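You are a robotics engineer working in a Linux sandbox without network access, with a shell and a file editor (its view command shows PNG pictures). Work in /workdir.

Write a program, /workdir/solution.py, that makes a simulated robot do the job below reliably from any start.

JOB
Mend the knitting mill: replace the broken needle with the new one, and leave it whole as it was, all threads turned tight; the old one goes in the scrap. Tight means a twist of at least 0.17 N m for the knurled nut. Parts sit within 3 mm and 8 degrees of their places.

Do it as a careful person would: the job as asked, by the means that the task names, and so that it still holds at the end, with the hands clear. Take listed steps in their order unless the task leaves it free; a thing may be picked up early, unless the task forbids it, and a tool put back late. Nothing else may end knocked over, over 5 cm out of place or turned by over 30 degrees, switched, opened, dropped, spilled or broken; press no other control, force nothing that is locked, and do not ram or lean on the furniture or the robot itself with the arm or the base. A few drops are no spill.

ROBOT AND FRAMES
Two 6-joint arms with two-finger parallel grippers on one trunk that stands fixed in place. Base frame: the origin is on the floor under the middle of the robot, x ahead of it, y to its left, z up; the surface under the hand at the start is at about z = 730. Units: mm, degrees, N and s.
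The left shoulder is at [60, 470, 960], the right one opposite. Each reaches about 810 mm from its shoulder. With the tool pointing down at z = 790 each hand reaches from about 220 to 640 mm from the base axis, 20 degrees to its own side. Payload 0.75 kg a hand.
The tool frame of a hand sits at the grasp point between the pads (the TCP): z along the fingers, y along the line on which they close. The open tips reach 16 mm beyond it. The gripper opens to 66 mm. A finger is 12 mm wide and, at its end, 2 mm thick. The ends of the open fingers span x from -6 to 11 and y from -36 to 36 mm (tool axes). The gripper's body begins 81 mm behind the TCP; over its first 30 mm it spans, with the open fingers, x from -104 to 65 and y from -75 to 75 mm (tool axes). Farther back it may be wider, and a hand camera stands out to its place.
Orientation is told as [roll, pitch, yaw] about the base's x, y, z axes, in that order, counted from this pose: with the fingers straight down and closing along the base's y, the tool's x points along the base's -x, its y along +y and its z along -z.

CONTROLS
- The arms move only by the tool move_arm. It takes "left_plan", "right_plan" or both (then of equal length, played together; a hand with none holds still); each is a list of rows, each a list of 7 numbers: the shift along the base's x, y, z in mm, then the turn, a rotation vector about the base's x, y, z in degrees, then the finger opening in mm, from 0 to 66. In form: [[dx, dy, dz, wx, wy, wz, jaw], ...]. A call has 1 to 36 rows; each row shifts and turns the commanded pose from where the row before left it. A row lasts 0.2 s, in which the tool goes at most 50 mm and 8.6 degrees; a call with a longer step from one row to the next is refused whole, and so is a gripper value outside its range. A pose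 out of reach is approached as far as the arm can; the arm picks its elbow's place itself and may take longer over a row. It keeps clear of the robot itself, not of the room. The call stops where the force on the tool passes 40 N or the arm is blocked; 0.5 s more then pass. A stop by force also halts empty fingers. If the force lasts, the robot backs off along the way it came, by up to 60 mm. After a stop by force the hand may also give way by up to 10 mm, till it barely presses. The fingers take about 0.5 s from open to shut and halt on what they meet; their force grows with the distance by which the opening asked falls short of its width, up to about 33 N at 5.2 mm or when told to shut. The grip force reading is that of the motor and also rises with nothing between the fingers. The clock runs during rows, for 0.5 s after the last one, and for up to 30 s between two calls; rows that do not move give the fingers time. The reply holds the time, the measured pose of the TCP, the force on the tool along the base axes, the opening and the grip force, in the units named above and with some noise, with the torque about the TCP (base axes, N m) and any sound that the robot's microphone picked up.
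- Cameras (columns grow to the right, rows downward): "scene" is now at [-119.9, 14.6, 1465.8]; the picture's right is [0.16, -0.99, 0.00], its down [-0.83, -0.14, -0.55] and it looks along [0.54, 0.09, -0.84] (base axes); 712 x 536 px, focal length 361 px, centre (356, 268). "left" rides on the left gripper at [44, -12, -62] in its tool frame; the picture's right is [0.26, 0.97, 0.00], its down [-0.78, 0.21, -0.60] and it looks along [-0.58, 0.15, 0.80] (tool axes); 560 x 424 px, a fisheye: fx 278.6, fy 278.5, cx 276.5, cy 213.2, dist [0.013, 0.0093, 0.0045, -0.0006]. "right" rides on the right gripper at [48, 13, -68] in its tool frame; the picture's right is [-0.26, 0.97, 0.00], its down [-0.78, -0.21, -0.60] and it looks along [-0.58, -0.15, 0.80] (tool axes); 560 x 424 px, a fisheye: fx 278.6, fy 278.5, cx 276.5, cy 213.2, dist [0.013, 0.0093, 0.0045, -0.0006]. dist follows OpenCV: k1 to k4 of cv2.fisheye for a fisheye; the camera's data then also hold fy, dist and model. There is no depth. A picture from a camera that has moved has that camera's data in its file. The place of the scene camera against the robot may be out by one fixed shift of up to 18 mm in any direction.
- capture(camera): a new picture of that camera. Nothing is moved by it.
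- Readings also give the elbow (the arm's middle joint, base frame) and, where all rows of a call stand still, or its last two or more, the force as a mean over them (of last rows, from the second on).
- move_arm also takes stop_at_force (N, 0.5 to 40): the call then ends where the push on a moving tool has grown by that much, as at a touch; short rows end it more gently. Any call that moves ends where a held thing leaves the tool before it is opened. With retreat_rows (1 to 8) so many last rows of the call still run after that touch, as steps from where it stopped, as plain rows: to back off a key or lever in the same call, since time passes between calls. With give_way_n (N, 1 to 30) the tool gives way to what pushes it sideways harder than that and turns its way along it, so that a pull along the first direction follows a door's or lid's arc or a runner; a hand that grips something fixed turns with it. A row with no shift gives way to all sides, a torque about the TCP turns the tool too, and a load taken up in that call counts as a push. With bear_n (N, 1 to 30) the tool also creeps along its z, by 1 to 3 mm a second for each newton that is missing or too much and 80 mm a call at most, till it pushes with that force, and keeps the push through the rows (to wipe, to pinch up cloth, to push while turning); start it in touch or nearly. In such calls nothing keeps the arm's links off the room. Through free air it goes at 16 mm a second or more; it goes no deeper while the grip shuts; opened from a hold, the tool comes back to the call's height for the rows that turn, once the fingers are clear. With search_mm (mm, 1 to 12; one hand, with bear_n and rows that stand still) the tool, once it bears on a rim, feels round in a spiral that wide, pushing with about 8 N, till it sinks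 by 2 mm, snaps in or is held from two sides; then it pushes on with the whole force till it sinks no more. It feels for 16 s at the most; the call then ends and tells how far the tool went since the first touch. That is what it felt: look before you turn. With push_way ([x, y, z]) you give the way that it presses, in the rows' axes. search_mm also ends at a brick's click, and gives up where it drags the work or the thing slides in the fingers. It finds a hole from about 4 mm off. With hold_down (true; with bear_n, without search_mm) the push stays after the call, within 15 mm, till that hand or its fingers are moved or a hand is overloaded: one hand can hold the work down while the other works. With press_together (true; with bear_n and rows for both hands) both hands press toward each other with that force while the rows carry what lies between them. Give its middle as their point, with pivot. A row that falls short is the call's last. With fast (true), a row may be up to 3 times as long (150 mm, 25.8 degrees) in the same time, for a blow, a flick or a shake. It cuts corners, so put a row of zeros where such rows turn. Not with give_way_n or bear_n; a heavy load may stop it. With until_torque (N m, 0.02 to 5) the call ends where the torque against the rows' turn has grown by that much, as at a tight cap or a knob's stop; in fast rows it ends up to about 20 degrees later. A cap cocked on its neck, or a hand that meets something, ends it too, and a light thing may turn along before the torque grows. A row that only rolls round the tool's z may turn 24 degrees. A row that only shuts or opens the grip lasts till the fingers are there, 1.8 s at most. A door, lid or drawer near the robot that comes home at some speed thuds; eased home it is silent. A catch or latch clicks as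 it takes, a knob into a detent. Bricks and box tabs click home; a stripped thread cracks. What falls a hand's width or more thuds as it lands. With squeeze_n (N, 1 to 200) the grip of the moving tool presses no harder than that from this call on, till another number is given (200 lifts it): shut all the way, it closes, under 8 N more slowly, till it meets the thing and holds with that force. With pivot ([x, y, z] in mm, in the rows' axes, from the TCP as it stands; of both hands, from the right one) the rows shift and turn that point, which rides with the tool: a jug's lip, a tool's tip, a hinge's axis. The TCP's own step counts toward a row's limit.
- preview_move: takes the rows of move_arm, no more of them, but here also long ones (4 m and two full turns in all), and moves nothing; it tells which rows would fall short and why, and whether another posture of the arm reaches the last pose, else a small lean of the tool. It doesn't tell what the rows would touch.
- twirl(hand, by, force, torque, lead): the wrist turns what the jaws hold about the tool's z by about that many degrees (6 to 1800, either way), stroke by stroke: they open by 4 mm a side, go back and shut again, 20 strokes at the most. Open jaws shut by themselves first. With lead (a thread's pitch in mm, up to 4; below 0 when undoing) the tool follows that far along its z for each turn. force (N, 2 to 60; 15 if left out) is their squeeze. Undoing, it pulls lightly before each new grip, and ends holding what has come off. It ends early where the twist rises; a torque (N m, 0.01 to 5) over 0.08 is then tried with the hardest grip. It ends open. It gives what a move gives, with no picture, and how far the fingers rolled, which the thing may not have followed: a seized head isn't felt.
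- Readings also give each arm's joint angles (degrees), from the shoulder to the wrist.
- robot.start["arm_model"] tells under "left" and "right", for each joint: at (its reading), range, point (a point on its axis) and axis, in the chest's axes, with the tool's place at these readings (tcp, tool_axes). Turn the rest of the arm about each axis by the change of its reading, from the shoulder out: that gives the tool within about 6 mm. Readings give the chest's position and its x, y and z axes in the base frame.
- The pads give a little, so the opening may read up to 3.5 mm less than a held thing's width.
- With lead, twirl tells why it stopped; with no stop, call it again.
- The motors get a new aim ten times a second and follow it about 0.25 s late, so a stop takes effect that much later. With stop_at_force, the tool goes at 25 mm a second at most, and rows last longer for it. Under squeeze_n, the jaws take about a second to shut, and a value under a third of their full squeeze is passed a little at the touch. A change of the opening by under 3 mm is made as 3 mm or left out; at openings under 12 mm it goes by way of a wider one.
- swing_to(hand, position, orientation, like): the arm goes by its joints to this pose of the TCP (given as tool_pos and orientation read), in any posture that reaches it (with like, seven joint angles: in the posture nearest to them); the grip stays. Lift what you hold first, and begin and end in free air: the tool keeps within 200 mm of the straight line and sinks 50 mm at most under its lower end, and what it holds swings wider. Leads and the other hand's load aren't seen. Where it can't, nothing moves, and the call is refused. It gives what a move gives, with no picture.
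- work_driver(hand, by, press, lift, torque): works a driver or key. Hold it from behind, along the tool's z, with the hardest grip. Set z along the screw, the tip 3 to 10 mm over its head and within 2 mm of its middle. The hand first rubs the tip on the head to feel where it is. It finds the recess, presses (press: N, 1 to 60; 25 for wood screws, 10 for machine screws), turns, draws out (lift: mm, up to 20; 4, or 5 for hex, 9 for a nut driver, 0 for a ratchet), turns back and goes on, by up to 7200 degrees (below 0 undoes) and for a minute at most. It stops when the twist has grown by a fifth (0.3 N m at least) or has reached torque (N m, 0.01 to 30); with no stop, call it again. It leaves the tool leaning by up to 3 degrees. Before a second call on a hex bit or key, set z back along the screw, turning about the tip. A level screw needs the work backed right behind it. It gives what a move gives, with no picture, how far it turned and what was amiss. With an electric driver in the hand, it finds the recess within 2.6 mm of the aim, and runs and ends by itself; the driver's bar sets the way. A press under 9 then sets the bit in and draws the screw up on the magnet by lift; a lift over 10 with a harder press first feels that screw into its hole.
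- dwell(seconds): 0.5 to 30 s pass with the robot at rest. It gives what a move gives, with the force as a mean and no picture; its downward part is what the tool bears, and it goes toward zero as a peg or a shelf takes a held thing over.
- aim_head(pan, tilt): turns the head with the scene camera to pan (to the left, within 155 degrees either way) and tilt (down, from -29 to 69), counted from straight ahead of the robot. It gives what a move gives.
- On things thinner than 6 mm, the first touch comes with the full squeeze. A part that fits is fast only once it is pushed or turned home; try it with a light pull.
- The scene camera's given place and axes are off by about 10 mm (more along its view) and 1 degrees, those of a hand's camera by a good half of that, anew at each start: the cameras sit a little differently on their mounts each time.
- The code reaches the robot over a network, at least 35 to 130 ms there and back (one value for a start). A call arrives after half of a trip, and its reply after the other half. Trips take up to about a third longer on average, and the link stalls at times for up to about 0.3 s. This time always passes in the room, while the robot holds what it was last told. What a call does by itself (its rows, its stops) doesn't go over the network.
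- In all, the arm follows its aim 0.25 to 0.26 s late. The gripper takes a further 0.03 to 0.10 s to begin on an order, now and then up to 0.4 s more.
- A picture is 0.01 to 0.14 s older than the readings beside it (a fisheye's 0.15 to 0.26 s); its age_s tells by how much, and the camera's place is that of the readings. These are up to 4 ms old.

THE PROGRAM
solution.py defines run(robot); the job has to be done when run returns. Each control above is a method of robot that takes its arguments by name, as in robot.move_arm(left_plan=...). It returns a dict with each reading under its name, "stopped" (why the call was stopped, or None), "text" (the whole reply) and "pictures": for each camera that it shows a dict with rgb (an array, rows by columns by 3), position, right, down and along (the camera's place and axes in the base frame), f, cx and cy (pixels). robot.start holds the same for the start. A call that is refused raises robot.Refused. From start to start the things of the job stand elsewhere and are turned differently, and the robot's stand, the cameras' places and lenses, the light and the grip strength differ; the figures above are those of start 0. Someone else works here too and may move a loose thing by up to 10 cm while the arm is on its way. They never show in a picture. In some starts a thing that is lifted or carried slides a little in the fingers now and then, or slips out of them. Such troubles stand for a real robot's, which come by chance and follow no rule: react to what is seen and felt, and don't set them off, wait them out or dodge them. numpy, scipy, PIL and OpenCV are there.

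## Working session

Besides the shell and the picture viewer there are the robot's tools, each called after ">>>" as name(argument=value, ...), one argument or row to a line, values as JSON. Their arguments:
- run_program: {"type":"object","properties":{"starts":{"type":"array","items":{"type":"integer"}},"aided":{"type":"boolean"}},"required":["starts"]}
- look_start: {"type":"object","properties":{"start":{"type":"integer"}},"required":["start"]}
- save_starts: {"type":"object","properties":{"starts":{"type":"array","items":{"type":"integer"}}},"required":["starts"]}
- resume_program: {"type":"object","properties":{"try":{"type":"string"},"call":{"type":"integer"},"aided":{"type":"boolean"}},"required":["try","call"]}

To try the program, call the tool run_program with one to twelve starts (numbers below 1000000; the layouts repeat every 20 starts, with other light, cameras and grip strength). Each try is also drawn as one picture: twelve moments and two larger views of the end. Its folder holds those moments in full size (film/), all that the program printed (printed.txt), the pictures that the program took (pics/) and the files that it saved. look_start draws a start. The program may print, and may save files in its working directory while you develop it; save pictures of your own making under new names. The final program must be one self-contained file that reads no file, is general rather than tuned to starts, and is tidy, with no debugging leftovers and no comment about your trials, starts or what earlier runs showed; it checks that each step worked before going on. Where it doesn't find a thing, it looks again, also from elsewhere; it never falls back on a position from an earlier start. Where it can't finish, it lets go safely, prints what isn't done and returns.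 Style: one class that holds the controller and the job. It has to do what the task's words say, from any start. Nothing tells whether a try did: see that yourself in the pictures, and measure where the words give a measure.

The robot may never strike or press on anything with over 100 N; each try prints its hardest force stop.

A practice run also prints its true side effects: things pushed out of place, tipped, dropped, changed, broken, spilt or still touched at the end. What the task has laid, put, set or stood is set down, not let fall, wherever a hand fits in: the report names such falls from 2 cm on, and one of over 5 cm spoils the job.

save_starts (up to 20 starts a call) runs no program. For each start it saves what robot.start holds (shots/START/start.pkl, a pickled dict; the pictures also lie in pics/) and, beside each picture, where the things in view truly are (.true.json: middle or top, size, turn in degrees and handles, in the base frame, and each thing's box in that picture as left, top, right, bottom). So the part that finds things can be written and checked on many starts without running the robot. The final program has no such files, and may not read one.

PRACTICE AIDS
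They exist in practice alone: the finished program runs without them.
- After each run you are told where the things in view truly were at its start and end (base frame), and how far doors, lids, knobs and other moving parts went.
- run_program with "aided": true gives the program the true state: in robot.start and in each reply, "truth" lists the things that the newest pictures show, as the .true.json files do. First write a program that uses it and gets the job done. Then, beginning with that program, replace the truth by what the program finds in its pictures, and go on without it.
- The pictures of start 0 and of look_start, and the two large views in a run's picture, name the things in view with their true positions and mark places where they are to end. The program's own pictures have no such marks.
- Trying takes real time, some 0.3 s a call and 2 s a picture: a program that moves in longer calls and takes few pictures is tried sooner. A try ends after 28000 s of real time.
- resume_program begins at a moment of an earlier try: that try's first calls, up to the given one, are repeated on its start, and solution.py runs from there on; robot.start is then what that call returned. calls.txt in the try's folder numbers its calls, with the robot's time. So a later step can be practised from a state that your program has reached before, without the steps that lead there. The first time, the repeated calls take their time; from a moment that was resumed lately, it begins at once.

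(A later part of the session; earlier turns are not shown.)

View /workdir/tmp/a.png

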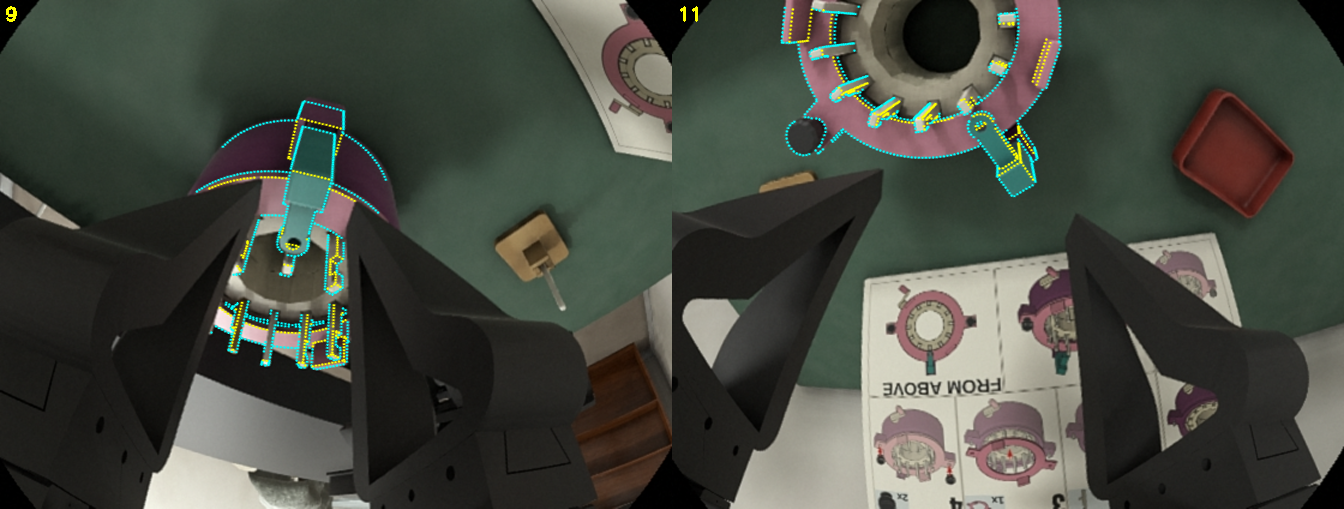

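```bash
cd /workdir && wc -l src/*.py && cat src/a_geo.py src/b_parts.py
```

```text
  246 src/a_geo.py
  154 src/b_parts.py
  165 src/c_vis.py
  230 src/d_core.py
  134 src/e_move.py
  302 src/f_skill.py
  290 src/g_job.py
 1521 total
"""Mend the knitting mill: strip it down to the needles, swap the broken one and build it up again.

Lengths are in mm and angles in degrees. A pose is a 4 x 4 matrix. The shapes of the parts are fitted to the
edges in the pictures, and a Kalman filter turns these fits into the true poses of the arms and the parts.
"""
from itertools import product
from types import SimpleNamespace as Record

import cv2
import numpy as np
from scipy import ndimage
from scipy.spatial import ConvexHull
from scipy.spatial.transform import Rotation

HANDS = ("left", "right")
TABLE_Z = 730.0
UP = np.array([0.0, 0.0, 1.0])


# Poses

def turn(axis, angle):
    """Pose that turns about the x, y or z axis."""
    i = "xyz".index(axis)
    j, k = (i + 1) % 3, (i + 2) % 3
    T = np.eye(4)
    T[j, j] = T[k, k] = np.cos(np.radians(angle))
    T[k, j] = np.sin(np.radians(angle))
    T[j, k] = -T[k, j]
    return T


def pose(position, rotation=None):
    T = np.eye(4)
    T[:3, 3] = position
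    if rotation is not None:
        T[:3, :3] = rotation
    return T


def flat(x, y, z, yaw=0.0):
    return pose((x, y, z)) @ turn("z", yaw)


def heading(T):
    return np.degrees(np.arctan2(T[1, 0], T[0, 0]))


def inv(T):
    return pose(-T[:3, :3].T @ T[:3, 3], T[:3, :3].T)


def put(T, points):
    return np.asarray(points, float) @ T[:3, :3].T + T[:3, 3]


def twist(d):
    """Pose, or stack of poses, from shifts and rotation vectors."""
    d = np.asarray(d, float)
    T = np.tile(np.eye(4), (*d.shape[:-1], 1, 1))
    T[..., :3, 3] = d[..., :3]
    T[..., :3, :3] = Rotation.from_rotvec(d[..., 3:], degrees=True).as_matrix()
    return T


def untwist(T):
    return np.r_[T[:3, 3], Rotation.from_matrix(T[:3, :3]).as_rotvec(degrees=True)]


def gap(A, B):
    """Shift and turn, in the base's axes, that lead from pose A to pose B."""
    return untwist(pose(B[:3, 3] - A[:3, 3], B[:3, :3] @ A[:3, :3].T))


def moved(T, d):
    """Pose T shifted and turned by d in the base's axes."""
    return pose(T[:3, 3] + d[:3], twist(d)[:3, :3] @ T[:3, :3])


def raised(T, height):
    return pose((0, 0, height)) @ T


def norm(v):
    return np.linalg.norm(v, axis=-1)


def unit(v):
    return v / np.maximum(norm(v), 1e-9)[..., None]


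# Arms: joints are waist, shoulder, elbow, forearm roll, wrist pitch and wrist roll

SHOULDER = {"left": np.array([60.0, 470.0, 960.0]), "right": np.array([60.0, -470.0, 960.0])}
UPPER_ARM, FOREARM, WRIST, CRANK = 305.94, 300.0, 199.7, 11.31
JOINT_LOW = np.array([-170, -60, 24, -150, 8, -170])
JOINT_HIGH = np.array([170, 66, 150, 150, 122, 170])
STIFFNESS = np.array([0.75, 2.1, 1.8, 0.175, 0.65, 0.175])  # N m a degree
DOWN = turn("y", 180)


def partner(hand):
    return HANDS[hand == "left"]


def bearing(hand, point):
    return np.degrees(np.arctan2(*(point - SHOULDER[hand])[1::-1]))


def forward(hand, q):
    T = pose(SHOULDER[hand]) @ turn("z", q[0]) @ turn("y", q[1] + CRANK) @ pose((0, 0, UPPER_ARM))
    T = T @ turn("y", q[2] - CRANK) @ pose((0, 0, FOREARM))
    return T @ turn("z", q[3]) @ turn("y", q[4]) @ turn("z", q[5]) @ pose((0, 0, WRIST))


def inverse(hand, T):
    """Joint angles for a pose of the tool; the arm is stretched towards one that is too far."""
    w = T[:3, 3] - WRIST * T[:3, 2] - SHOULDER[hand]
    bend = np.arccos(np.clip((w @ w - UPPER_ARM ** 2 - FOREARM ** 2) / (2 * UPPER_ARM * FOREARM), -1, 1))
    lean = np.arctan2(norm(w[:2]), w[2]) - np.arctan2(FOREARM * np.sin(bend), UPPER_ARM + FOREARM * np.cos(bend))
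    waist, lean, bend = np.degrees([np.arctan2(w[1], w[0]), lean, bend])
    R = inv(turn("z", waist) @ turn("y", lean + bend)) @ T
    wrist = np.degrees([np.arctan2(R[1, 2], R[0, 2]), np.arccos(np.clip(R[2, 2], -1, 1)), np.arctan2(R[2, 1], -R[2, 0])])
    return np.r_[waist, lean - CRANK, bend + CRANK, wrist]


def lags(q):
    """How far weight and friction keep each joint behind its aim, when it turns backwards and when forwards."""
    load = np.sin(np.radians([q[1] + CRANK, q[1] + q[2]])).sum()
    return np.array([[-0.13, -0.6 - 1.28 * load, -0.68, -0.08, -0.2, -0.2], [0.13, 0.35 - 0.38 * load, 0.08, 0.08, 0.07, 0.2]])


def leeway(q):
    """Degrees to the nearest joint limit."""
    return min((q - JOINT_LOW).min(), (JOINT_HIGH - q).min())


def jacobian(hand, q, point):
    """Motion of a point of the tool, and turn of the tool, for one degree of each joint."""
    T = forward(hand, q) @ pose(point)
    return np.array([gap(T, forward(hand, q + d) @ pose(point)) for d in 0.01 * np.eye(6)]).T / 0.01


# Shapes: lists of convex solids and upright tubes

GREEN, PINK, PURPLE, TEAL, CREAM, WHITE, ORANGE, BLACK, WOOD, RED, STEEL, FINGER = range(12)


def hull(colour, corners, edges=None):
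    """Convex solid; edges lists the corner pairs that show in pictures, all of them by default."""
    V = np.asarray(corners, float)
    planes = ConvexHull(V).equations
    planes = planes[np.unique(planes.round(5), axis=0, return_index=True)[1]]
    if edges is None:
        on = np.abs(V @ planes[:, :3].T + planes[:, 3]) < 1e-3
        edges = [(i, j) for i in range(len(V)) for j in range(i) if (on[i] & on[j]).sum() >= 2]
    centre = (V.min(0) + V.max(0)) / 2
    return Record(colour=colour, planes=planes, corners=V, lines=V[np.array(edges, int).reshape(-1, 2)],
                  centre=centre, radius=norm(V - centre).max())


def prism(colour, outline, z0, z1, T=np.eye(4), edges=None):
    return hull(colour, put(T, [(x, y, z) for z in (z0, z1) for x, y in outline]), edges)


def box(colour, x0, x1, half_width, z0, z1, T=np.eye(4), edges=None):
    return prism(colour, [(x0, -half_width), (x1, -half_width), (x1, half_width), (x0, half_width)], z0, z1, T, edges)


def tube(colour, x, y, r0, r1, z0, z1, shows=True):
    a = np.linspace(0, 2 * np.pi, 97 if r1 > 30 else 33)
    rims = np.array([np.c_[x + r * np.cos(a), y + r * np.sin(a), 0 * a + z] for r in (r0, r1) if r for z in (z0, z1)])
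    lines = np.stack([rims[:, :-1], rims[:, 1:]], 2).reshape(-1, 2, 3)
    return Record(colour=colour, planes=None, r0=r0, r1=r1, z0=z0, z1=z1, corners=lines[::2, 0],
                  lines=lines if shows else lines[:0], centre=np.array([x, y, (z0 + z1) / 2]),
                  radius=np.hypot(r1, (z1 - z0) / 2))


def along(lines, counts):
    """Points spread over line segments, about so many on each, and their tangents."""
    ends = np.cumsum(counts)
    at = np.arange(0.5, ends[-1])
    i = np.searchsorted(ends, at)
    span = lines[i, 1] - lines[i, 0]
    return lines[i, 1] - span * ((ends[i] - at) / counts[i])[:, None], unit(span)


def skin(solids):
    """Points along the edges of the solids."""
    lines = np.concatenate([s.lines for s in solids])
    return np.concatenate([along(lines, norm(lines[:, 1] - lines[:, 0]) / 4)[0]] + [s.corners for s in solids])


def distance(solids, points, least):
    """About how far the nearest of the points is from the solids, if under least; below zero inside."""
    for s in solids:
        P = points[norm(points - s.centre) - s.radius < least]
        if not len(P):
            continue
        if s.planes is not None:
            least = min(least, (P @ s.planes[:, :3].T + s.planes[:, 3]).max(1).min())
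        else:
            r = norm(P[:, :2] - s.centre[:2])
            least = min(least, np.max([r - s.r1, (s.r0 or -99) - r, s.z0 - P[:, 2], P[:, 2] - s.z1], 0).min())
    return least


def strike(s, origin, rays):
    """Distance and normal where rays meet a solid."""
    with np.errstate(all="ignore"):
        if s.planes is not None:
            slope = rays @ s.planes[:, :3].T
            t = -(s.planes[:, :3] @ origin + s.planes[:, 3]) / slope
            entries = np.where(slope < 0, t, -np.inf)
            enter, leave = entries.max(1), np.where(slope > 0, t, np.inf).min(1)
            return np.where((0 < enter) & (enter < leave), enter, np.inf), s.planes[entries.argmax(1), :3]
        q = origin - s.centre * [1, 1, 0]
        a, b, c = norm(rays[:, :2]) ** 2, rays[:, :2] @ q[:2], q[:2] @ q[:2]
        t = np.c_[(-b - np.sqrt(b * b - a * (c - s.r1 ** 2))) / a, (-b + np.sqrt(b * b - a * (c - s.r0 ** 2))) / a,
                  (s.z0 - q[2]) / rays[:, 2], (s.z1 - q[2]) / rays[:, 2]]
        P = q + t[..., None] * rays[:, None]
        r, z = norm(P[..., :2]), P[..., 2]
        t = np.where((t > 0) & (r > s.r0 - 1e-4) & (r < s.r1 + 1e-4) & (z > s.z0 - 1e-4) & (z < s.z1 + 1e-4), t, np.inf)
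        i, k = np.arange(len(rays)), t.argmin(1)
        normal = np.where((k < 2)[:, None], unit(P[i, k] * [1, 1, 0]), UP) * np.array([1, -1, -1, 1])[k, None]
        return t[i, k], normal


def cast(scene, rays):
    """Depth, colour, normal and scene index of what the rays meet; a scene lists solids with their pose."""
    depth, colour = np.full(len(rays), np.inf), np.full(len(rays), GREEN)
    normal, owner = np.zeros((len(rays), 3)), np.full(len(rays), len(scene))
    for index, (solids, T) in enumerate(scene):
        origin, local = inv(T)[:3, 3], rays @ T[:3, :3]
        for s in solids:
            v = s.centre - origin
            beyond = v @ v - s.radius ** 2
            i = np.flatnonzero(local @ v > (np.sqrt(beyond) if beyond > 0 else -np.inf))
            if len(i):
                t, n = strike(s, origin, local[i])
                nearer = t < depth[i]
                i = i[nearer]
                depth[i], colour[i], normal[i], owner[i] = t[nearer], s.colour, n[nearer] @ T[:3, :3].T, index
    return depth, colour, normal, owner


def needle_shape(colour):
    """Origin at the foot of the shank, x towards the butt."""
    solids = [box(colour, -4, 4, 2.45, 0, 52.3), box(colour, -4, -0.9, 2.45, 52.3, 72), box(colour, 4, 12, 2.45, 29, 33.5)]
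    return solids + ([box(colour, -0.9, 3.5, 2.45, 64, 72)] if colour == WHITE else [])


def mill_shape(empty_slot=None):
    """Origin on the table under the middle of the ring, x towards the yarn guide."""
    cylinder = [63.4 * turn("z", a)[:2, 0] for a in range(15, 360, 30)]
    solids = [tube(PURPLE, 0, 0, 68, 78.2, 8, 84), plate(CREAM, cylinder, 10, 78), box(PURPLE, 87.2, 109, 10.8, 58, 84)]
    for side in (-1, 1):
        solids += [box(PURPLE, 75, 105.7, 12.7, 63.5, 84, turn("z", 90 * side)),
                   tube(STEEL, 0, 94 * side, 0, 3, 84, 99, False)]
    return solids + [hull(WHITE, put(slot_pose(k), s.corners)) for k in range(12) if k != empty_slot
                     for s in needle_shape(WHITE)]


def ring_shape():
    lugs = [box(PINK, 75, 106, 13, 0, 6, turn("z", a)) for a in (90, 270)]
    tabs = [box(PINK, 71.3, 76.8, 13.6, 6, 27.5, turn("z", a)) for a in (40, 220)]
    return [tube(PINK, 0, 0, 56.6, 80, 0, 6)] + lugs + tabs


def nut_shape():
    return [tube(BLACK, 0, 0, 0, 11.5, 11.5, 20), tube(BLACK, 0, 0, 0, 7.5, 0, 11.5)]


def guide_shape():
    return [box(TEAL, -7.6, 7.6, 7.6, 20.3, 62), box(TEAL, -6.1, 6.1, 6.1, 0, 20.3),
            box(TEAL, -34, -7.6, 5.7, 47.8, 55), tube(TEAL, -34, 0, 2.8, 7, 47.8, 55)]


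def rounded(half_length, half_width, radius):
    corner = [(half_length - radius + radius * np.cos(a), half_width - radius + radius * np.sin(a))
              for a in np.radians([0, 30, 60, 90])]
    return [(sx * x, sy * y) for sx, sy in ((1, 1), (-1, 1), (-1, -1), (1, -1)) for x, y in corner[::sx * sy]]


def plate(colour, outline, z0, z1):
    n = len(outline)
    return prism(colour, outline, z0, z1, edges=[(k + i, k + (i + 1) % n) for k in (0, n) for i in range(n)])


def stand_shape():
    return [plate(WOOD, rounded(40, 30, 8), 0, 7.5), box(WOOD, -11, 11, 9.5, 7.5, 28, edges=[])]


def tray_shape():
    outer, inner = rounded(63.4, 43.8, 11), rounded(60.4, 40.8, 8)
    walls = [prism(RED, [outer[i - 1], outer[i], inner[i], inner[i - 1]], 0, 27, edges=[(0, 1), (4, 5)])
             for i in range(len(outer))]
    return [prism(RED, inner, 0, 3, edges=[])] + walls


def finger_shape(opening):
    solids = []
    for side in (-1, 1):
        blade = [(8.4, 0, 16), (8.4, 1.84, 16), (-1.45, -0.08, 15.8), (-26.9, 7.06, -54), (18.4, 6.28, -38),
                 (18.9, 26, -38), (-23.9, 22, -54), (-0.95, 2.84, 14.8)]
        knuckle = [(x, y, z) for y in (6.5, 27.5) for x, z in
                   ((19.8, -38), (24.8, -43), (26.3, -50), (25.3, -56), (19.8, -60), (-27.2, -58), (-27.2, -53))]
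        root = [(x, y, z) for x in (-18, 20) for y in (7, 28) for z in (-95, -58)]
        for corners, edges in ((blade, [(0, 2), (2, 3), (1, 5), (0, 4)]), (knuckle, []), (root, [])):
            solids.append(hull(FINGER, (np.array(corners) + [0, opening / 2, 0]) * [1, side, 1], edges))
    return solids


def palm_shape():
    return [box(FINGER, -24, 30, 75, -122, -81), box(FINGER, -32, 36, 36, -215, -81),
            box(FINGER, -106, -24, 23, -136, -94), box(FINGER, 26, 66, 26, -92, -60)]


def slot_pose(k):
    return turn("z", 30 * k) @ pose((50, 0, 50))


def grasp(point, yaw, lean):
    """Pose of a tool that points down at a point, leaning back from the direction yaw."""
    return flat(*point, yaw) @ turn("y", -lean) @ DOWN


def corners_of(shape):
    return np.concatenate([s.corners for s in shape])


def lying(shape, tilt, spin):
    """Pose in which a shape touches a level surface, its top tilted towards x, so that it falls flat round the origin."""
    T, corners = turn("y", tilt) @ turn("z", spin), corners_of(shape)
    return pose((-corners[:, 2].max() / 2 * (tilt % 180 > 0), 0, -put(T, corners)[:, 2].min())) @ T


def pinch(point, yaw, lean):
    """Like grasp, but with the ends of the fingers at the point."""
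    return grasp(point, yaw, lean) @ pose((-3.5, 0, -16))


def pinches(rests, heights, floor):
    """Grasps of a fallen part at these heights of its axis, with the ends of the fingers just over the table."""
    grasps = []
    for rest, z, yaw, lean in product(rests, heights, (0, 180), (-42, 0, 42)):
        G = pinch(put(rest, (0, 0, z)), yaw, lean)
        grasps.append(inv(rest) @ G @ pose((0, 0, (floor - put(G, FINGERS)[:, 2].min()) / G[2, 2])))
    return grasps


def make_things():
    """Each thing with its shape, its ways to rest on the table and the turn after which it looks the same.

    A part also has its grasps, its widths in them and the opening of the fingers for it, and the poses in which it may
    be let go, each with the rest that follows. Over its seat it has the height at which it is clear of all else,
    that of the seat's mouth, and one at which it has surely found the mouth.
    """
    def thing(shape, rests=(np.eye(4),), period=360, tilts=(), **part):
        lays = [(rest, rest) for rest in rests]
        lays += [(lying(shape, tilt, spin), rests[spin < 0]) for tilt in tilts for spin in (90, -90, 0, -180)]
        return Record(shape=shape, rests=rests, period=period, lays=lays, parent=None, T=None, seats=[], last=None, **part)

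    things = {"mill": thing(mill_shape()), "stand": thing(stand_shape(), period=180), "tray": thing(tray_shape(), period=180)}
    rests = [lying(guide_shape(), 90, spin) for spin in (90, -90)]
    things["guide"] = thing(guide_shape(), rests, tilts=(62, 45), widths=[15], opening=28, clear=20, mouth=20, inside=15,
                            grasps=[grasp((0, 0, 54), yaw, lean) for yaw in (0, 180) for lean in range(-16, 50, 8)],
                            spare=pinches(rests, [30], 4))
    things["ring"] = thing(ring_shape(), period=180, widths=[5], opening=13, clear=38, mouth=15, inside=7, spare=[],
                           grasps=[turn("z", tab) @ grasp((74, 0, 28), yaw, lean)
                                   for tab in (220, 40) for yaw in (90, -90) for lean in range(0, 50, 8)])
    rests = [lying(nut_shape(), tilt, 0) for tilt in (0, 90, 180)]
    for name in NUTS:
        things[name] = thing(nut_shape(), rests, period=30, widths=[22], opening=38, clear=9, mouth=9, inside=6.5,
                             grasps=[grasp((0, 0, 24), yaw, 0) for yaw in range(0, 360, 30)],
                             spare=pinches(rests[1:], [13.5], 1.5))
    for name, colour, heights in (("old needle", ORANGE, [45]), ("new needle", WHITE, [45, 68])):
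        shape = needle_shape(colour)
        rests = [lying(shape, 90, spin) for spin in (90, -90)]
        grasps = [grasp((0, 0, 58), yaw, lean) for yaw in (0, 180) for lean in range(-16, 60, 8)]
        things[name] = thing(shape, rests, tilts=(62, 45, 30), widths=[4.5, 7.5], opening=16, clear=28, mouth=28, inside=22,
                             grasps=grasps + [pinch((0, 0, 44), yaw, lean) for yaw in (90, -90) for lean in range(-24, 33, 8)],
                             spare=pinches(rests, heights, 1))
    return things


FINGERS = corners_of(finger_shape(0))
NUTS = ("left nut", "right nut")
HOME = {"ring": pose((0, 0, 84)), "left nut": pose((0, 94, 90)), "right nut": pose((0, -94, 90)),
        "guide": pose((98, 0, 64))}
IN_STAND = pose((0, 0, 8))
PLATFORM = [box(FINGER, -200, 185, 600, 760, 836)]
PITCH, THREAD, STROKE = 1.0, 6.0, 165
SNUG, TIGHT = 0.07, 0.32  # N m
CELL = 5.0
GRID = [np.arange(190, 761, CELL), np.arange(-560, 561, CELL)]
FIT_NOISE = np.array([0.15, 0.15, 0.15, 0.1, 0.1, 0.1])
GOOD_FIT, SURE_FIT = 0.45, 0.6
```

```bash
cd /workdir && cat src/c_vis.py src/d_core.py
```

```text
# Pictures

def tones(rgb):
    """Brightness, redness and blueness, all logarithmic."""
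    x = np.log(np.asarray(rgb, np.float32) + 20)
    return np.stack([x.mean(-1), x[..., 0] - x[..., 1], x[..., 2] - x[..., 1]], -1)


TABLE_RGB = np.array([75, 104, 86])
TONE = tones([TABLE_RGB, (190, 125, 150), (90, 35, 85), (45, 125, 125), (160, 155, 135), (205, 202, 195),
              (190, 135, 45), (55, 55, 57), (190, 150, 90), (130, 45, 40), (150, 150, 150), (58, 57, 57)])
SPREAD = np.float32([(.6, .13, .11), (.45, .14, .12), (.6, .25, .25), (.5, .25, .13), (.55, .09, .11), (.45, .09, .1),
                     (.5, .17, .3), (.5, .09, .09), (.45, .13, .2), (.5, .25, .17), (.7, .09, .09), (.55, .09, .09)])


def likeness(tone, colour):
    return np.exp(-0.5 * (((tone - TONE[colour]) / SPREAD[colour]) ** 2).sum(-1))


def project(lens, P):
    if "dist" in lens:
        r = np.maximum(norm(P[..., :2]), 1e-6)
        a = np.arctan2(r, P[..., 2])
        scale = a * np.polyval([*lens["dist"][::-1], 1], a * a) / r
    else:
        scale = 1 / np.maximum(P[..., 2], 1e-6)
    return P[..., :2] * scale[..., None] * [lens["f"], lens.get("fy", lens["f"])] + [lens["cx"], lens["cy"]]


def rays_through(lens, pixels):
    xy = (pixels - [lens["cx"], lens["cy"]]) / [lens["f"], lens.get("fy", lens["f"])]
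    if "dist" not in lens:
        return unit(np.c_[xy, np.ones(len(xy))])
    a = r = norm(xy)
    for _ in range(5):
        a = r / np.polyval([*lens["dist"][::-1], 1], a * a)
    return np.c_[unit(xy) * np.sin(a)[:, None], np.cos(a)]


def in_view(shot, P):
    size = np.array(shot.rgb.shape[1::-1])
    off = np.abs(project(shot.lens, P) - size / 2)
    return (P[..., 2] > 5) & (off < size / 2 - 5).all(-1) & (norm(off) < (300 if "dist" in shot.lens else np.inf))


def sample(image, pixels):
    return cv2.remap(image, np.float32(pixels), None, cv2.INTER_LINEAR, borderMode=cv2.BORDER_REPLICATE)


def colour_map(shot, colour, blur):
    """How well each pixel matches a colour, compared with the colour that suits it best."""
    if shot.likeness is None:
        tone = tones(cv2.GaussianBlur(shot.rgb, (0, 0), 0.8))
        every = np.array([likeness(tone, c) for c in range(len(TONE))])
        shot.likeness = every / (every.max(0) + 0.05)
    return cv2.GaussianBlur(shot.likeness[colour], (0, 0), blur)


def outline(shot, own, T, others, spacing=4.0):
    """Samples of the visible edges of a thing at pose T: its points, their pixels, normals and side colours."""
    lens, eye, lines = shot.lens, inv(T)[:3, 3], []
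    for solids, inner in own:
        for s in solids:
            lines.append(put(inner, s.lines))
            if s.planes is None and len(s.lines):
                v = (put(inv(inner), eye) - s.centre)[:2]
                a = np.arctan2(v[1], v[0]) + np.array([-1, 1]) * np.arccos(min(1, s.r1 / norm(v)))
                sides = s.centre[:2] + s.r1 * np.c_[np.cos(a), np.sin(a)]
                lines.append(put(inner, [[(*xy, s.z0), (*xy, s.z1)] for xy in sides]))
    lines = np.concatenate(lines)
    P, tangent = along(lines, norm(lines[:, 1] - lines[:, 0]) / norm(lines.mean(1) - eye) * lens["f"] / spacing)
    C = put(T, P)
    far, pixels = norm(C), project(lens, C)
    tangent = project(lens, put(T, P + 0.2 * tangent)) - pixels
    keep = in_view(shot, C) & (norm(tangent) * far / lens["f"] > 0.05)
    P, far, pixels, normal = P[keep], far[keep], pixels[keep], unit(tangent[keep])[:, ::-1] * [-1, 1]
    probes = pixels + np.array([-1.3, -0.08, 0.08, 1.3])[:, None, None] * normal
    scene = [(solids, T @ inner) for solids, inner in own] + others
    depth, colour, facing, owner = [x.reshape(4, len(P), *x.shape[1:])
                                    for x in cast(scene, rays_through(lens, probes.reshape(-1, 2)))]
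    slack = 0.6 + 0.004 * far
    seen = ((np.abs(depth[1:3] - far) < slack) & (owner[1:3] < len(own))).any(0) & (depth[1:3].min(0) > far - slack)
    seen &= (colour[0] == colour[1]) & (colour[2] == colour[3])
    seen &= (colour[1] != colour[2]) | ((facing[1] * facing[2]).sum(1) < 0.7)
    seen &= ~np.isin(colour[1:3], (BLACK, FINGER)).all(0)
    return Record(points=P[seen], pixels=pixels[seen], normal=normal[seen], a=colour[1, seen], b=colour[2, seen])


def match(shot, edge, reach):
    """Offset along each sample's normal to the likeliest edge in the picture, and a weight for it."""
    t = np.arange(-reach - 2, reach + 2.01, 0.5)
    line = edge.pixels[:, None] + t[:, None] * edge.normal[:, None]
    profile = np.mean([sample(shot.rgb, line + k * edge.normal[:, None, ::-1] * [1, -1]) for k in (-1.2, 0, 1.2)], 0)
    tone, a, b = tones(profile), edge.a[:, None], edge.b[:, None]
    before, after = tone[:, :-8], tone[:, 8:]
    slope = norm(profile[:, 6:-2] + profile[:, 5:-3] - profile[:, 3:-5] - profile[:, 2:-6])
    like = np.maximum(likeness(before, a), 0.15 * (a == GREEN)) * np.maximum(likeness(after, b), 0.15 * (b == GREEN))
    right_way = (a == b) | (((after - before) * (TONE[b] - TONE[a]) * [1, 6, 6]).sum(-1) > 0)
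    peak = slope >= ndimage.maximum_filter1d(slope, 3, mode="constant", cval=np.inf)
    score = peak * right_way * np.sqrt(like) * slope ** 2 / (slope ** 2 + 45 ** 2)
    t, i = t[4:-4], np.arange(len(line))
    k = (score * np.exp(-0.5 * (t / reach) ** 2)).argmax(1).clip(1, len(t) - 2)
    lo, mid, hi = slope[i, k - 1], slope[i, k], slope[i, k + 1]
    offset = t[k] + 0.5 * np.clip(0.5 * (lo - hi) / np.minimum(lo - 2 * mid + hi, -1e-6), -1, 1)
    return offset, np.clip(2.5 * score[i, k], 0, 1) * (score[i, k] > 0.05) * np.where(edge.a == edge.b, 0.4, 1)


def refine(shot, own, T, others, prior, cov, reaches=(7, 4, 2.5, 2.5)):
    """Fit a thing's pose to the edges; share tells what part of its outline the picture confirms."""
    stiff = np.linalg.inv(cov)
    for reach in reaches:
        edge = outline(shot, own, T, others, 4.0 if reach > 3 else 3.0)
        border = edge.a != edge.b
        if border.sum() < 8:
            return Record(T=T, share=0.0, score=0.0)
        offset, weight = match(shot, edge, reach)
        goal = edge.pixels + offset[:, None] * edge.normal
        for scale in (0.6, 0.4, 0.3, 0.3):
            pixels = project(shot.lens, put(T, edge.points))
            J = np.array([((project(shot.lens, put(T @ D, edge.points)) - pixels) * edge.normal).sum(1)
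                          for D in twist(1e-3 * np.eye(6))]).T / 1e-3
            rest = ((goal - pixels) * edge.normal).sum(1)
            w = weight / (1 + (rest / (scale * reach)) ** 2) ** 2 / (0.4 * reach) ** 2
            info, pull = J.T @ (J * w[:, None]), J.T @ (w * rest)
            step = np.linalg.solve(info + stiff, pull - stiff @ untwist(inv(prior) @ T))
            T = T @ twist(step)
    good = (weight > 0.2) & (np.abs(rest) < 0.8 + 0.2 * shot.lens["f"] / norm(put(T, edge.points)))
    return Record(T=T, share=good[border].mean(), score=rate(shot, edge, T[None], 1.5)[0], info=info,
                  pull=pull - info @ step)


def rate(shot, edge, poses, width):
    """How well the colours on both sides of the edge samples agree with each of the poses; rare colours count more."""
    i = np.flatnonzero(edge.a != edge.b)
    pair = np.minimum(edge.a[i], edge.b[i]) * len(TONE) + np.maximum(edge.a[i], edge.b[i])
    i = i[np.argsort(pair, kind="stable")]
    ends = np.cumsum(np.bincount(pair)[np.sort(pair)] ** -0.5)
    i = i[np.searchsorted(ends, np.linspace(0, ends[-1], min(2 * len(i), 180)))]
    a, b, score = edge.a[i], edge.b[i], np.zeros(len(poses))
    pixels = project(shot.lens, edge.points[i] @ poses[:, :3, :3].transpose(0, 2, 1) + poses[:, None, :3, 3])
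    for colour in set(a) | set(b):
        if (colour, width) not in shot.maps:
            shot.maps[colour, width] = colour_map(shot, colour, 0.6 * width)
        image, k = shot.maps[colour, width], (a == colour) | (b == colour)
        side = np.where(a[k] == colour, -width, width)[:, None] * edge.normal[i[k]]
        contrast = sample(image, pixels[:, k] + side) - sample(image, pixels[:, k] - side)
        score += contrast.sum(1) * (0.4 if colour == GREEN else 1)
    return score / len(i)


def search(shot, own, T, others, cov, rng):
    """Narrow a cloud of poses round T down to the one whose outline suits the colours best."""
    edge = outline(shot, own, T, others)
    if (edge.a != edge.b).sum() < 8:
        return T
    cloud = rng.multivariate_normal(np.zeros(6), cov, 2500)
    best = T
    for width in (5, 4, 3, 2, 2):
        order = np.argsort(-rate(shot, edge, T @ twist(cloud), width))
        best, elite = T @ twist(cloud[order[0]]), cloud[order[:25]]
        scatter = rng.multivariate_normal(np.zeros(6), 0.6 * np.cov(elite.T) + 0.01 * cov, 700)
        cloud = np.r_[elite, elite[rng.integers(0, 10, 700)] + scatter]
    return best


class Trouble(Exception):
    """A step didn't work out."""


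class Mender:
    """The controller and the job."""

    def __init__(self, robot):
        self.robot, self.reply = robot, robot.start
        self.rng = np.random.default_rng(0)
        self.arms = {hand: Record(command=self.read(hand), offset=np.zeros(6), way=np.zeros(6), jaw=66.0,
                                  lags=np.zeros((2, 6)), adrift=True) for hand in HANDS}
        self.eyes = {hand: inv(self.read(hand)) @ self.given(robot.start["pictures"][hand]) for hand in HANDS}
        self.eyes["scene"] = np.eye(4)
        self.gains = {camera: np.ones(3) for camera in self.eyes}
        self.things = make_things()
        self.slot = self.latest = self.table = None
        self.sheet = np.full(len(GRID[1]) - 1, 600.0)
        keys = [("arm", hand) for hand in HANDS] + [("eye", camera) for camera in self.eyes]
        keys += [("thing", name) for name in self.things]
        self.block = {key: slice(6 * i, 6 * i + 6) for i, key in enumerate(keys)}
        self.cov = np.zeros((6 * len(keys),) * 2)
        for hand in HANDS:
            self.doubt("arm", hand, [1.5, 1.5, 1.5, 2.5, 2, 2])
            self.doubt("eye", hand, [4, 4, 9, 0.5, 0.5, 0.5])
        self.doubt("eye", "scene", [12, 12, 20, 1, 1, 1])

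    # What is known

    @staticmethod
    def given(picture):
        U, _, V = np.linalg.svd(np.c_[picture["right"], picture["down"], picture["along"]])
        return pose(picture["position"], U @ V)

    def read(self, hand):
        turned = Rotation.from_euler("xyz", self.reply[hand + "_orientation"], degrees=True).as_matrix()
        return pose(self.reply[hand + "_tool_pos"], turned) @ DOWN

    def joints(self, hand):
        return inverse(hand, self.read(hand))

    def opening(self, hand):
        return self.reply[hand + "_opening"]

    def where(self, name):
        """True pose of a hand's tool or of a thing."""
        if name in HANDS:
            return forward(name, self.joints(name) + self.arms[name].offset)
        thing = self.things[name]
        return self.where(thing.parent) @ thing.T if thing.parent else thing.T

    def known(self, name):
        return name in (None, *HANDS) or self.things[name].T is not None and self.known(self.things[name].parent)

    def parts_on(self, parent):
        return [name for name, thing in self.things.items() if thing.parent == parent and thing.T is not None]

    def doubt(self, kind, name, sigma):
        block = self.block[kind, name]
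        self.cov[block, block] += np.diag(np.square(sigma))

    def settle(self, name, parent, T, sigma):
        """Note where a thing is now, on the table (no parent), in a hand or on another thing."""
        thing, block = self.things[name], self.block["thing", name]
        thing.parent, thing.T = parent, T
        self.cov[block], self.cov[:, block] = 0, 0
        self.doubt("thing", name, sigma)

    def loosen(self, name, shift, yaw):
        """Allow for a thing having slid on the table."""
        axes, block = np.kron(np.eye(2), self.things[name].T[:3, :3]), self.block["thing", name]
        self.cov[block, block] += axes.T @ np.diag(np.square([shift, shift, 0, 0, 0, yaw])) @ axes

    def nudge(self, key, d):
        kind, name = key
        if kind == "arm":
            self.arms[name].offset = self.arms[name].offset + d
        elif kind == "eye":
            self.eyes[name] = self.eyes[name] @ twist(d)
        else:
            self.things[name].T = self.things[name].T @ twist(d)

    def viewpoint(self, shot):
        return (self.where(shot.camera) if shot.camera in HANDS else shot.given) @ self.eyes[shot.camera]

    def seen_from(self, shot, name):
        return inv(self.viewpoint(shot)) @ self.where(name)

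    def sensitivity(self, shot, name):
        """Change of a thing's pose in a picture with each of the unknowns."""
        keys, link = {("eye", shot.camera), ("arm", shot.camera)}, name
        while link:
            keys.add(("arm" if link in HANDS else "thing", link))
            link = None if link in HANDS else self.things[link].parent
        back, J = inv(self.seen_from(shot, name)), np.zeros((6, len(self.cov)))
        for key in sorted(keys & set(self.block)):
            for k, d in enumerate(0.01 * np.eye(6)):
                self.nudge(key, d)
                J[:, self.block[key].start + k] = untwist(back @ self.seen_from(shot, name)) / 0.01
                self.nudge(key, -d)
        return J

    def expected(self, shot, name):
        J = self.sensitivity(shot, name)
        return self.seen_from(shot, name), J @ self.cov @ J.T + np.diag(FIT_NOISE ** 2)

    def fuse(self, shot, name, fit):
        """Iterated Kalman update with a fitted pose."""
        soften = np.linalg.inv(np.eye(6) + fit.info * FIT_NOISE ** 2)
        info, pull, done = soften @ fit.info, soften @ fit.pull, np.zeros(len(self.cov))
        for _ in range(3):
            J = self.sensitivity(shot, name)
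            gain = self.cov @ J.T @ np.linalg.inv(np.eye(6) + info @ J @ self.cov @ J.T)
            total = gain @ (pull - info @ (untwist(inv(fit.T) @ self.seen_from(shot, name)) - J @ done))
            for key, block in self.block.items():
                if total[block].any():
                    self.nudge(key, total[block] - done[block])
            done = total
        self.cov -= gain @ info @ J @ self.cov
        self.cov = (self.cov + self.cov.T) / 2

    # Seeing

    def capture(self, camera):
        return self.develop(camera, self.robot.capture(camera=camera)["pictures"][camera])

    def develop(self, camera, picture):
        """Balance a picture's colours on the green table."""
        shot = Record(camera=camera, lens=picture, given=self.given(picture), rgb=np.float32(picture["rgb"]),
                      likeness=None, maps={})
        C = put(inv(self.viewpoint(shot)), np.mgrid[280:600:8, -300:400:8, TABLE_Z:TABLE_Z + 1].reshape(3, -1).T)
        C = C[in_view(shot, C)]
        C = C[cast(self.split(shot, None)[1], unit(C))[1] == GREEN]
        if len(C) > 150:
            rgb = sample(cv2.blur(shot.rgb, (5, 5)), project(picture, C)[None])[0]
            green = -tones(rgb)[:, 1:].sum(1)
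            self.gains[camera] = TABLE_RGB / np.median(rgb[green >= np.percentile(green, 80) - 0.15], 0).clip(5)
        shot.rgb = shot.rgb * np.float32(self.gains[camera])
        return shot

    def split(self, shot, name):
        """The shapes that move with a thing, in its frame, and all other shapes, in the camera's frame."""
        back = inv(self.viewpoint(shot))
        shapes = {hand: finger_shape(self.opening(hand)) for hand in HANDS}
        shapes.update({n: thing.shape for n, thing in self.things.items()})
        own = [(shapes.pop(name), np.eye(4))] if name else []
        if name in self.things:
            own += [(shapes.pop(part), self.things[part].T) for part in self.parts_on(name)]
        return own, [(shape, back @ self.where(n)) for n, shape in shapes.items() if self.known(n)]

    def measure(self, shot, name, T, cov):
        """Best fit of a thing near the pose T in the camera's frame."""
        own, others = self.split(shot, name)
        fit = refine(shot, own, T, others, T, cov)
        corners = corners_of(own[0][0])[::3]
        jitter = T @ twist(self.rng.multivariate_normal(np.zeros(6), cov, 12))
        spread = np.mean([norm(project(shot.lens, put(D, corners)) - project(shot.lens, put(T, corners))) for D in jitter])
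        if spread > 3 and fit.share < 0.8:
            other = refine(shot, own, search(shot, own, T, others, cov, self.rng), others, T, cov)
            fit = max(fit, other, key=lambda f: f.score)
        return fit

    def sight(self, shot, name):
        """Find a thing near where it is thought to be, and learn from that."""
        T, cov = self.expected(shot, name)
        fit = self.measure(shot, name, T, cov)
        jump = untwist(inv(T) @ fit.T)
        if name in self.things and (fit.share < SURE_FIT or jump @ np.linalg.solve(cov, jump) > 30):
            before = self.cov.copy()
            if self.things[name].parent:
                self.doubt("thing", name, [3, 0.3, 3, 1, 6, 1])
            else:
                self.loosen(name, 12, 6)
            wider = self.measure(shot, name, *self.expected(shot, name))
            if wider.share > GOOD_FIT and (wider.share > fit.share + 0.1 or jump @ np.linalg.solve(cov, jump) > 30):
                fit = wider
            else:
                self.cov = before
        if fit.share < GOOD_FIT:
            return False
        self.fuse(shot, name, fit)
        return True

    def spot(self, shot, name, headings=()):
        """Find a thing anywhere on the table, in any way that it can rest."""
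        thing, eye = self.things[name], self.viewpoint(shot)
        own, others = self.split(shot, name)
        colour = PINK if name == "mill" and "ring" in self.parts_on(name) else thing.shape[0].colour
        marks = np.concatenate([put(T, s.corners) for shape, T in own for s in shape if s.colour == colour])
        middle, size = (marks.min(0) + marks.max(0)) / 2, np.ptp(marks, axis=0)
        rests = [pose(-put(rest, middle) * [1, 1, 0]) @ rest for rest in thing.rests]
        plane = np.moveaxis(np.mgrid[170:680:3.0, -520:560:3.0, 0:1], 0, -1)[:, :, 0]
        C = put(inv(eye), plane + UP * (TABLE_Z + put(rests[-1], middle)[2]))
        hidden = cast(others + [(PLATFORM, inv(eye))], unit(C.reshape(-1, 3)))[1].reshape(C.shape[:2]) != GREEN
        hidden |= plane[..., 0] > np.interp(plane[..., 1], GRID[1][1:], self.sheet)
        image = sample(colour_map(shot, colour, 0.5), project(shot.lens, C))
        image *= in_view(shot, C) & ~ndimage.binary_dilation(hidden)
        width = np.median(size) / 9 + 1
        blob = np.subtract(*[ndimage.gaussian_filter(image, k * width, mode="constant") for k in (1, 2.5)])
        peaks = np.argwhere((blob == ndimage.maximum_filter(blob, int(3 * width))) & (blob > 0.03))

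        def sweep(point, span, keep):
            """Fits for the best few of all rests and headings round a point of the table."""
            place = inv(eye) @ pose(point)
            shifts = twist(np.mgrid[-span:span:11j, -span:span:11j, 0:1, 0:1, 0:1, -12:12:5j].reshape(6, -1).T)
            guesses = []
            for rest in rests:
                for yaw in headings or range(0, thing.period if abs(rest[2, 2]) > 0.9 else 360, 30):
                    edge = outline(shot, own, place @ turn("z", yaw) @ rest, others)
                    if (edge.a != edge.b).sum() >= 8:
                        cloud = place @ turn("z", yaw) @ shifts @ rest
                        score = rate(shot, edge, cloud, 2)
                        guesses.append((score.max(), cloud[score.argmax()], rest))
            return [(self.measure(shot, name, T, np.diag([4, 4, 4, 2, 2, 5]) ** 2), rest)
                    for _, T, rest in sorted(guesses, key=lambda g: -g[0])[:keep]]

        fits = [f for i, j in sorted(peaks, key=lambda p: -blob[tuple(p)])[:3]
                for f in sweep(plane[i, j] + UP * TABLE_Z, 8 + size.max() / 6, 1)]
        if not fits:
            return False
        fit, rest = max(fits, key=lambda f: f[0].score)
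        fit, rest = max(fits + sweep(put(eye @ fit.T @ inv(rest), (0, 0, 0)), 4, 3), key=lambda f: f[0].score)
        if fit.share < GOOD_FIT:
            return False
        place = eye @ fit.T @ inv(rest)
        self.settle(name, None, flat(*place[:2, 3], TABLE_Z, heading(place)) @ rest, np.zeros(6))
        self.loosen(name, 30, 20)
        self.fuse(shot, name, fit)
        return True
```

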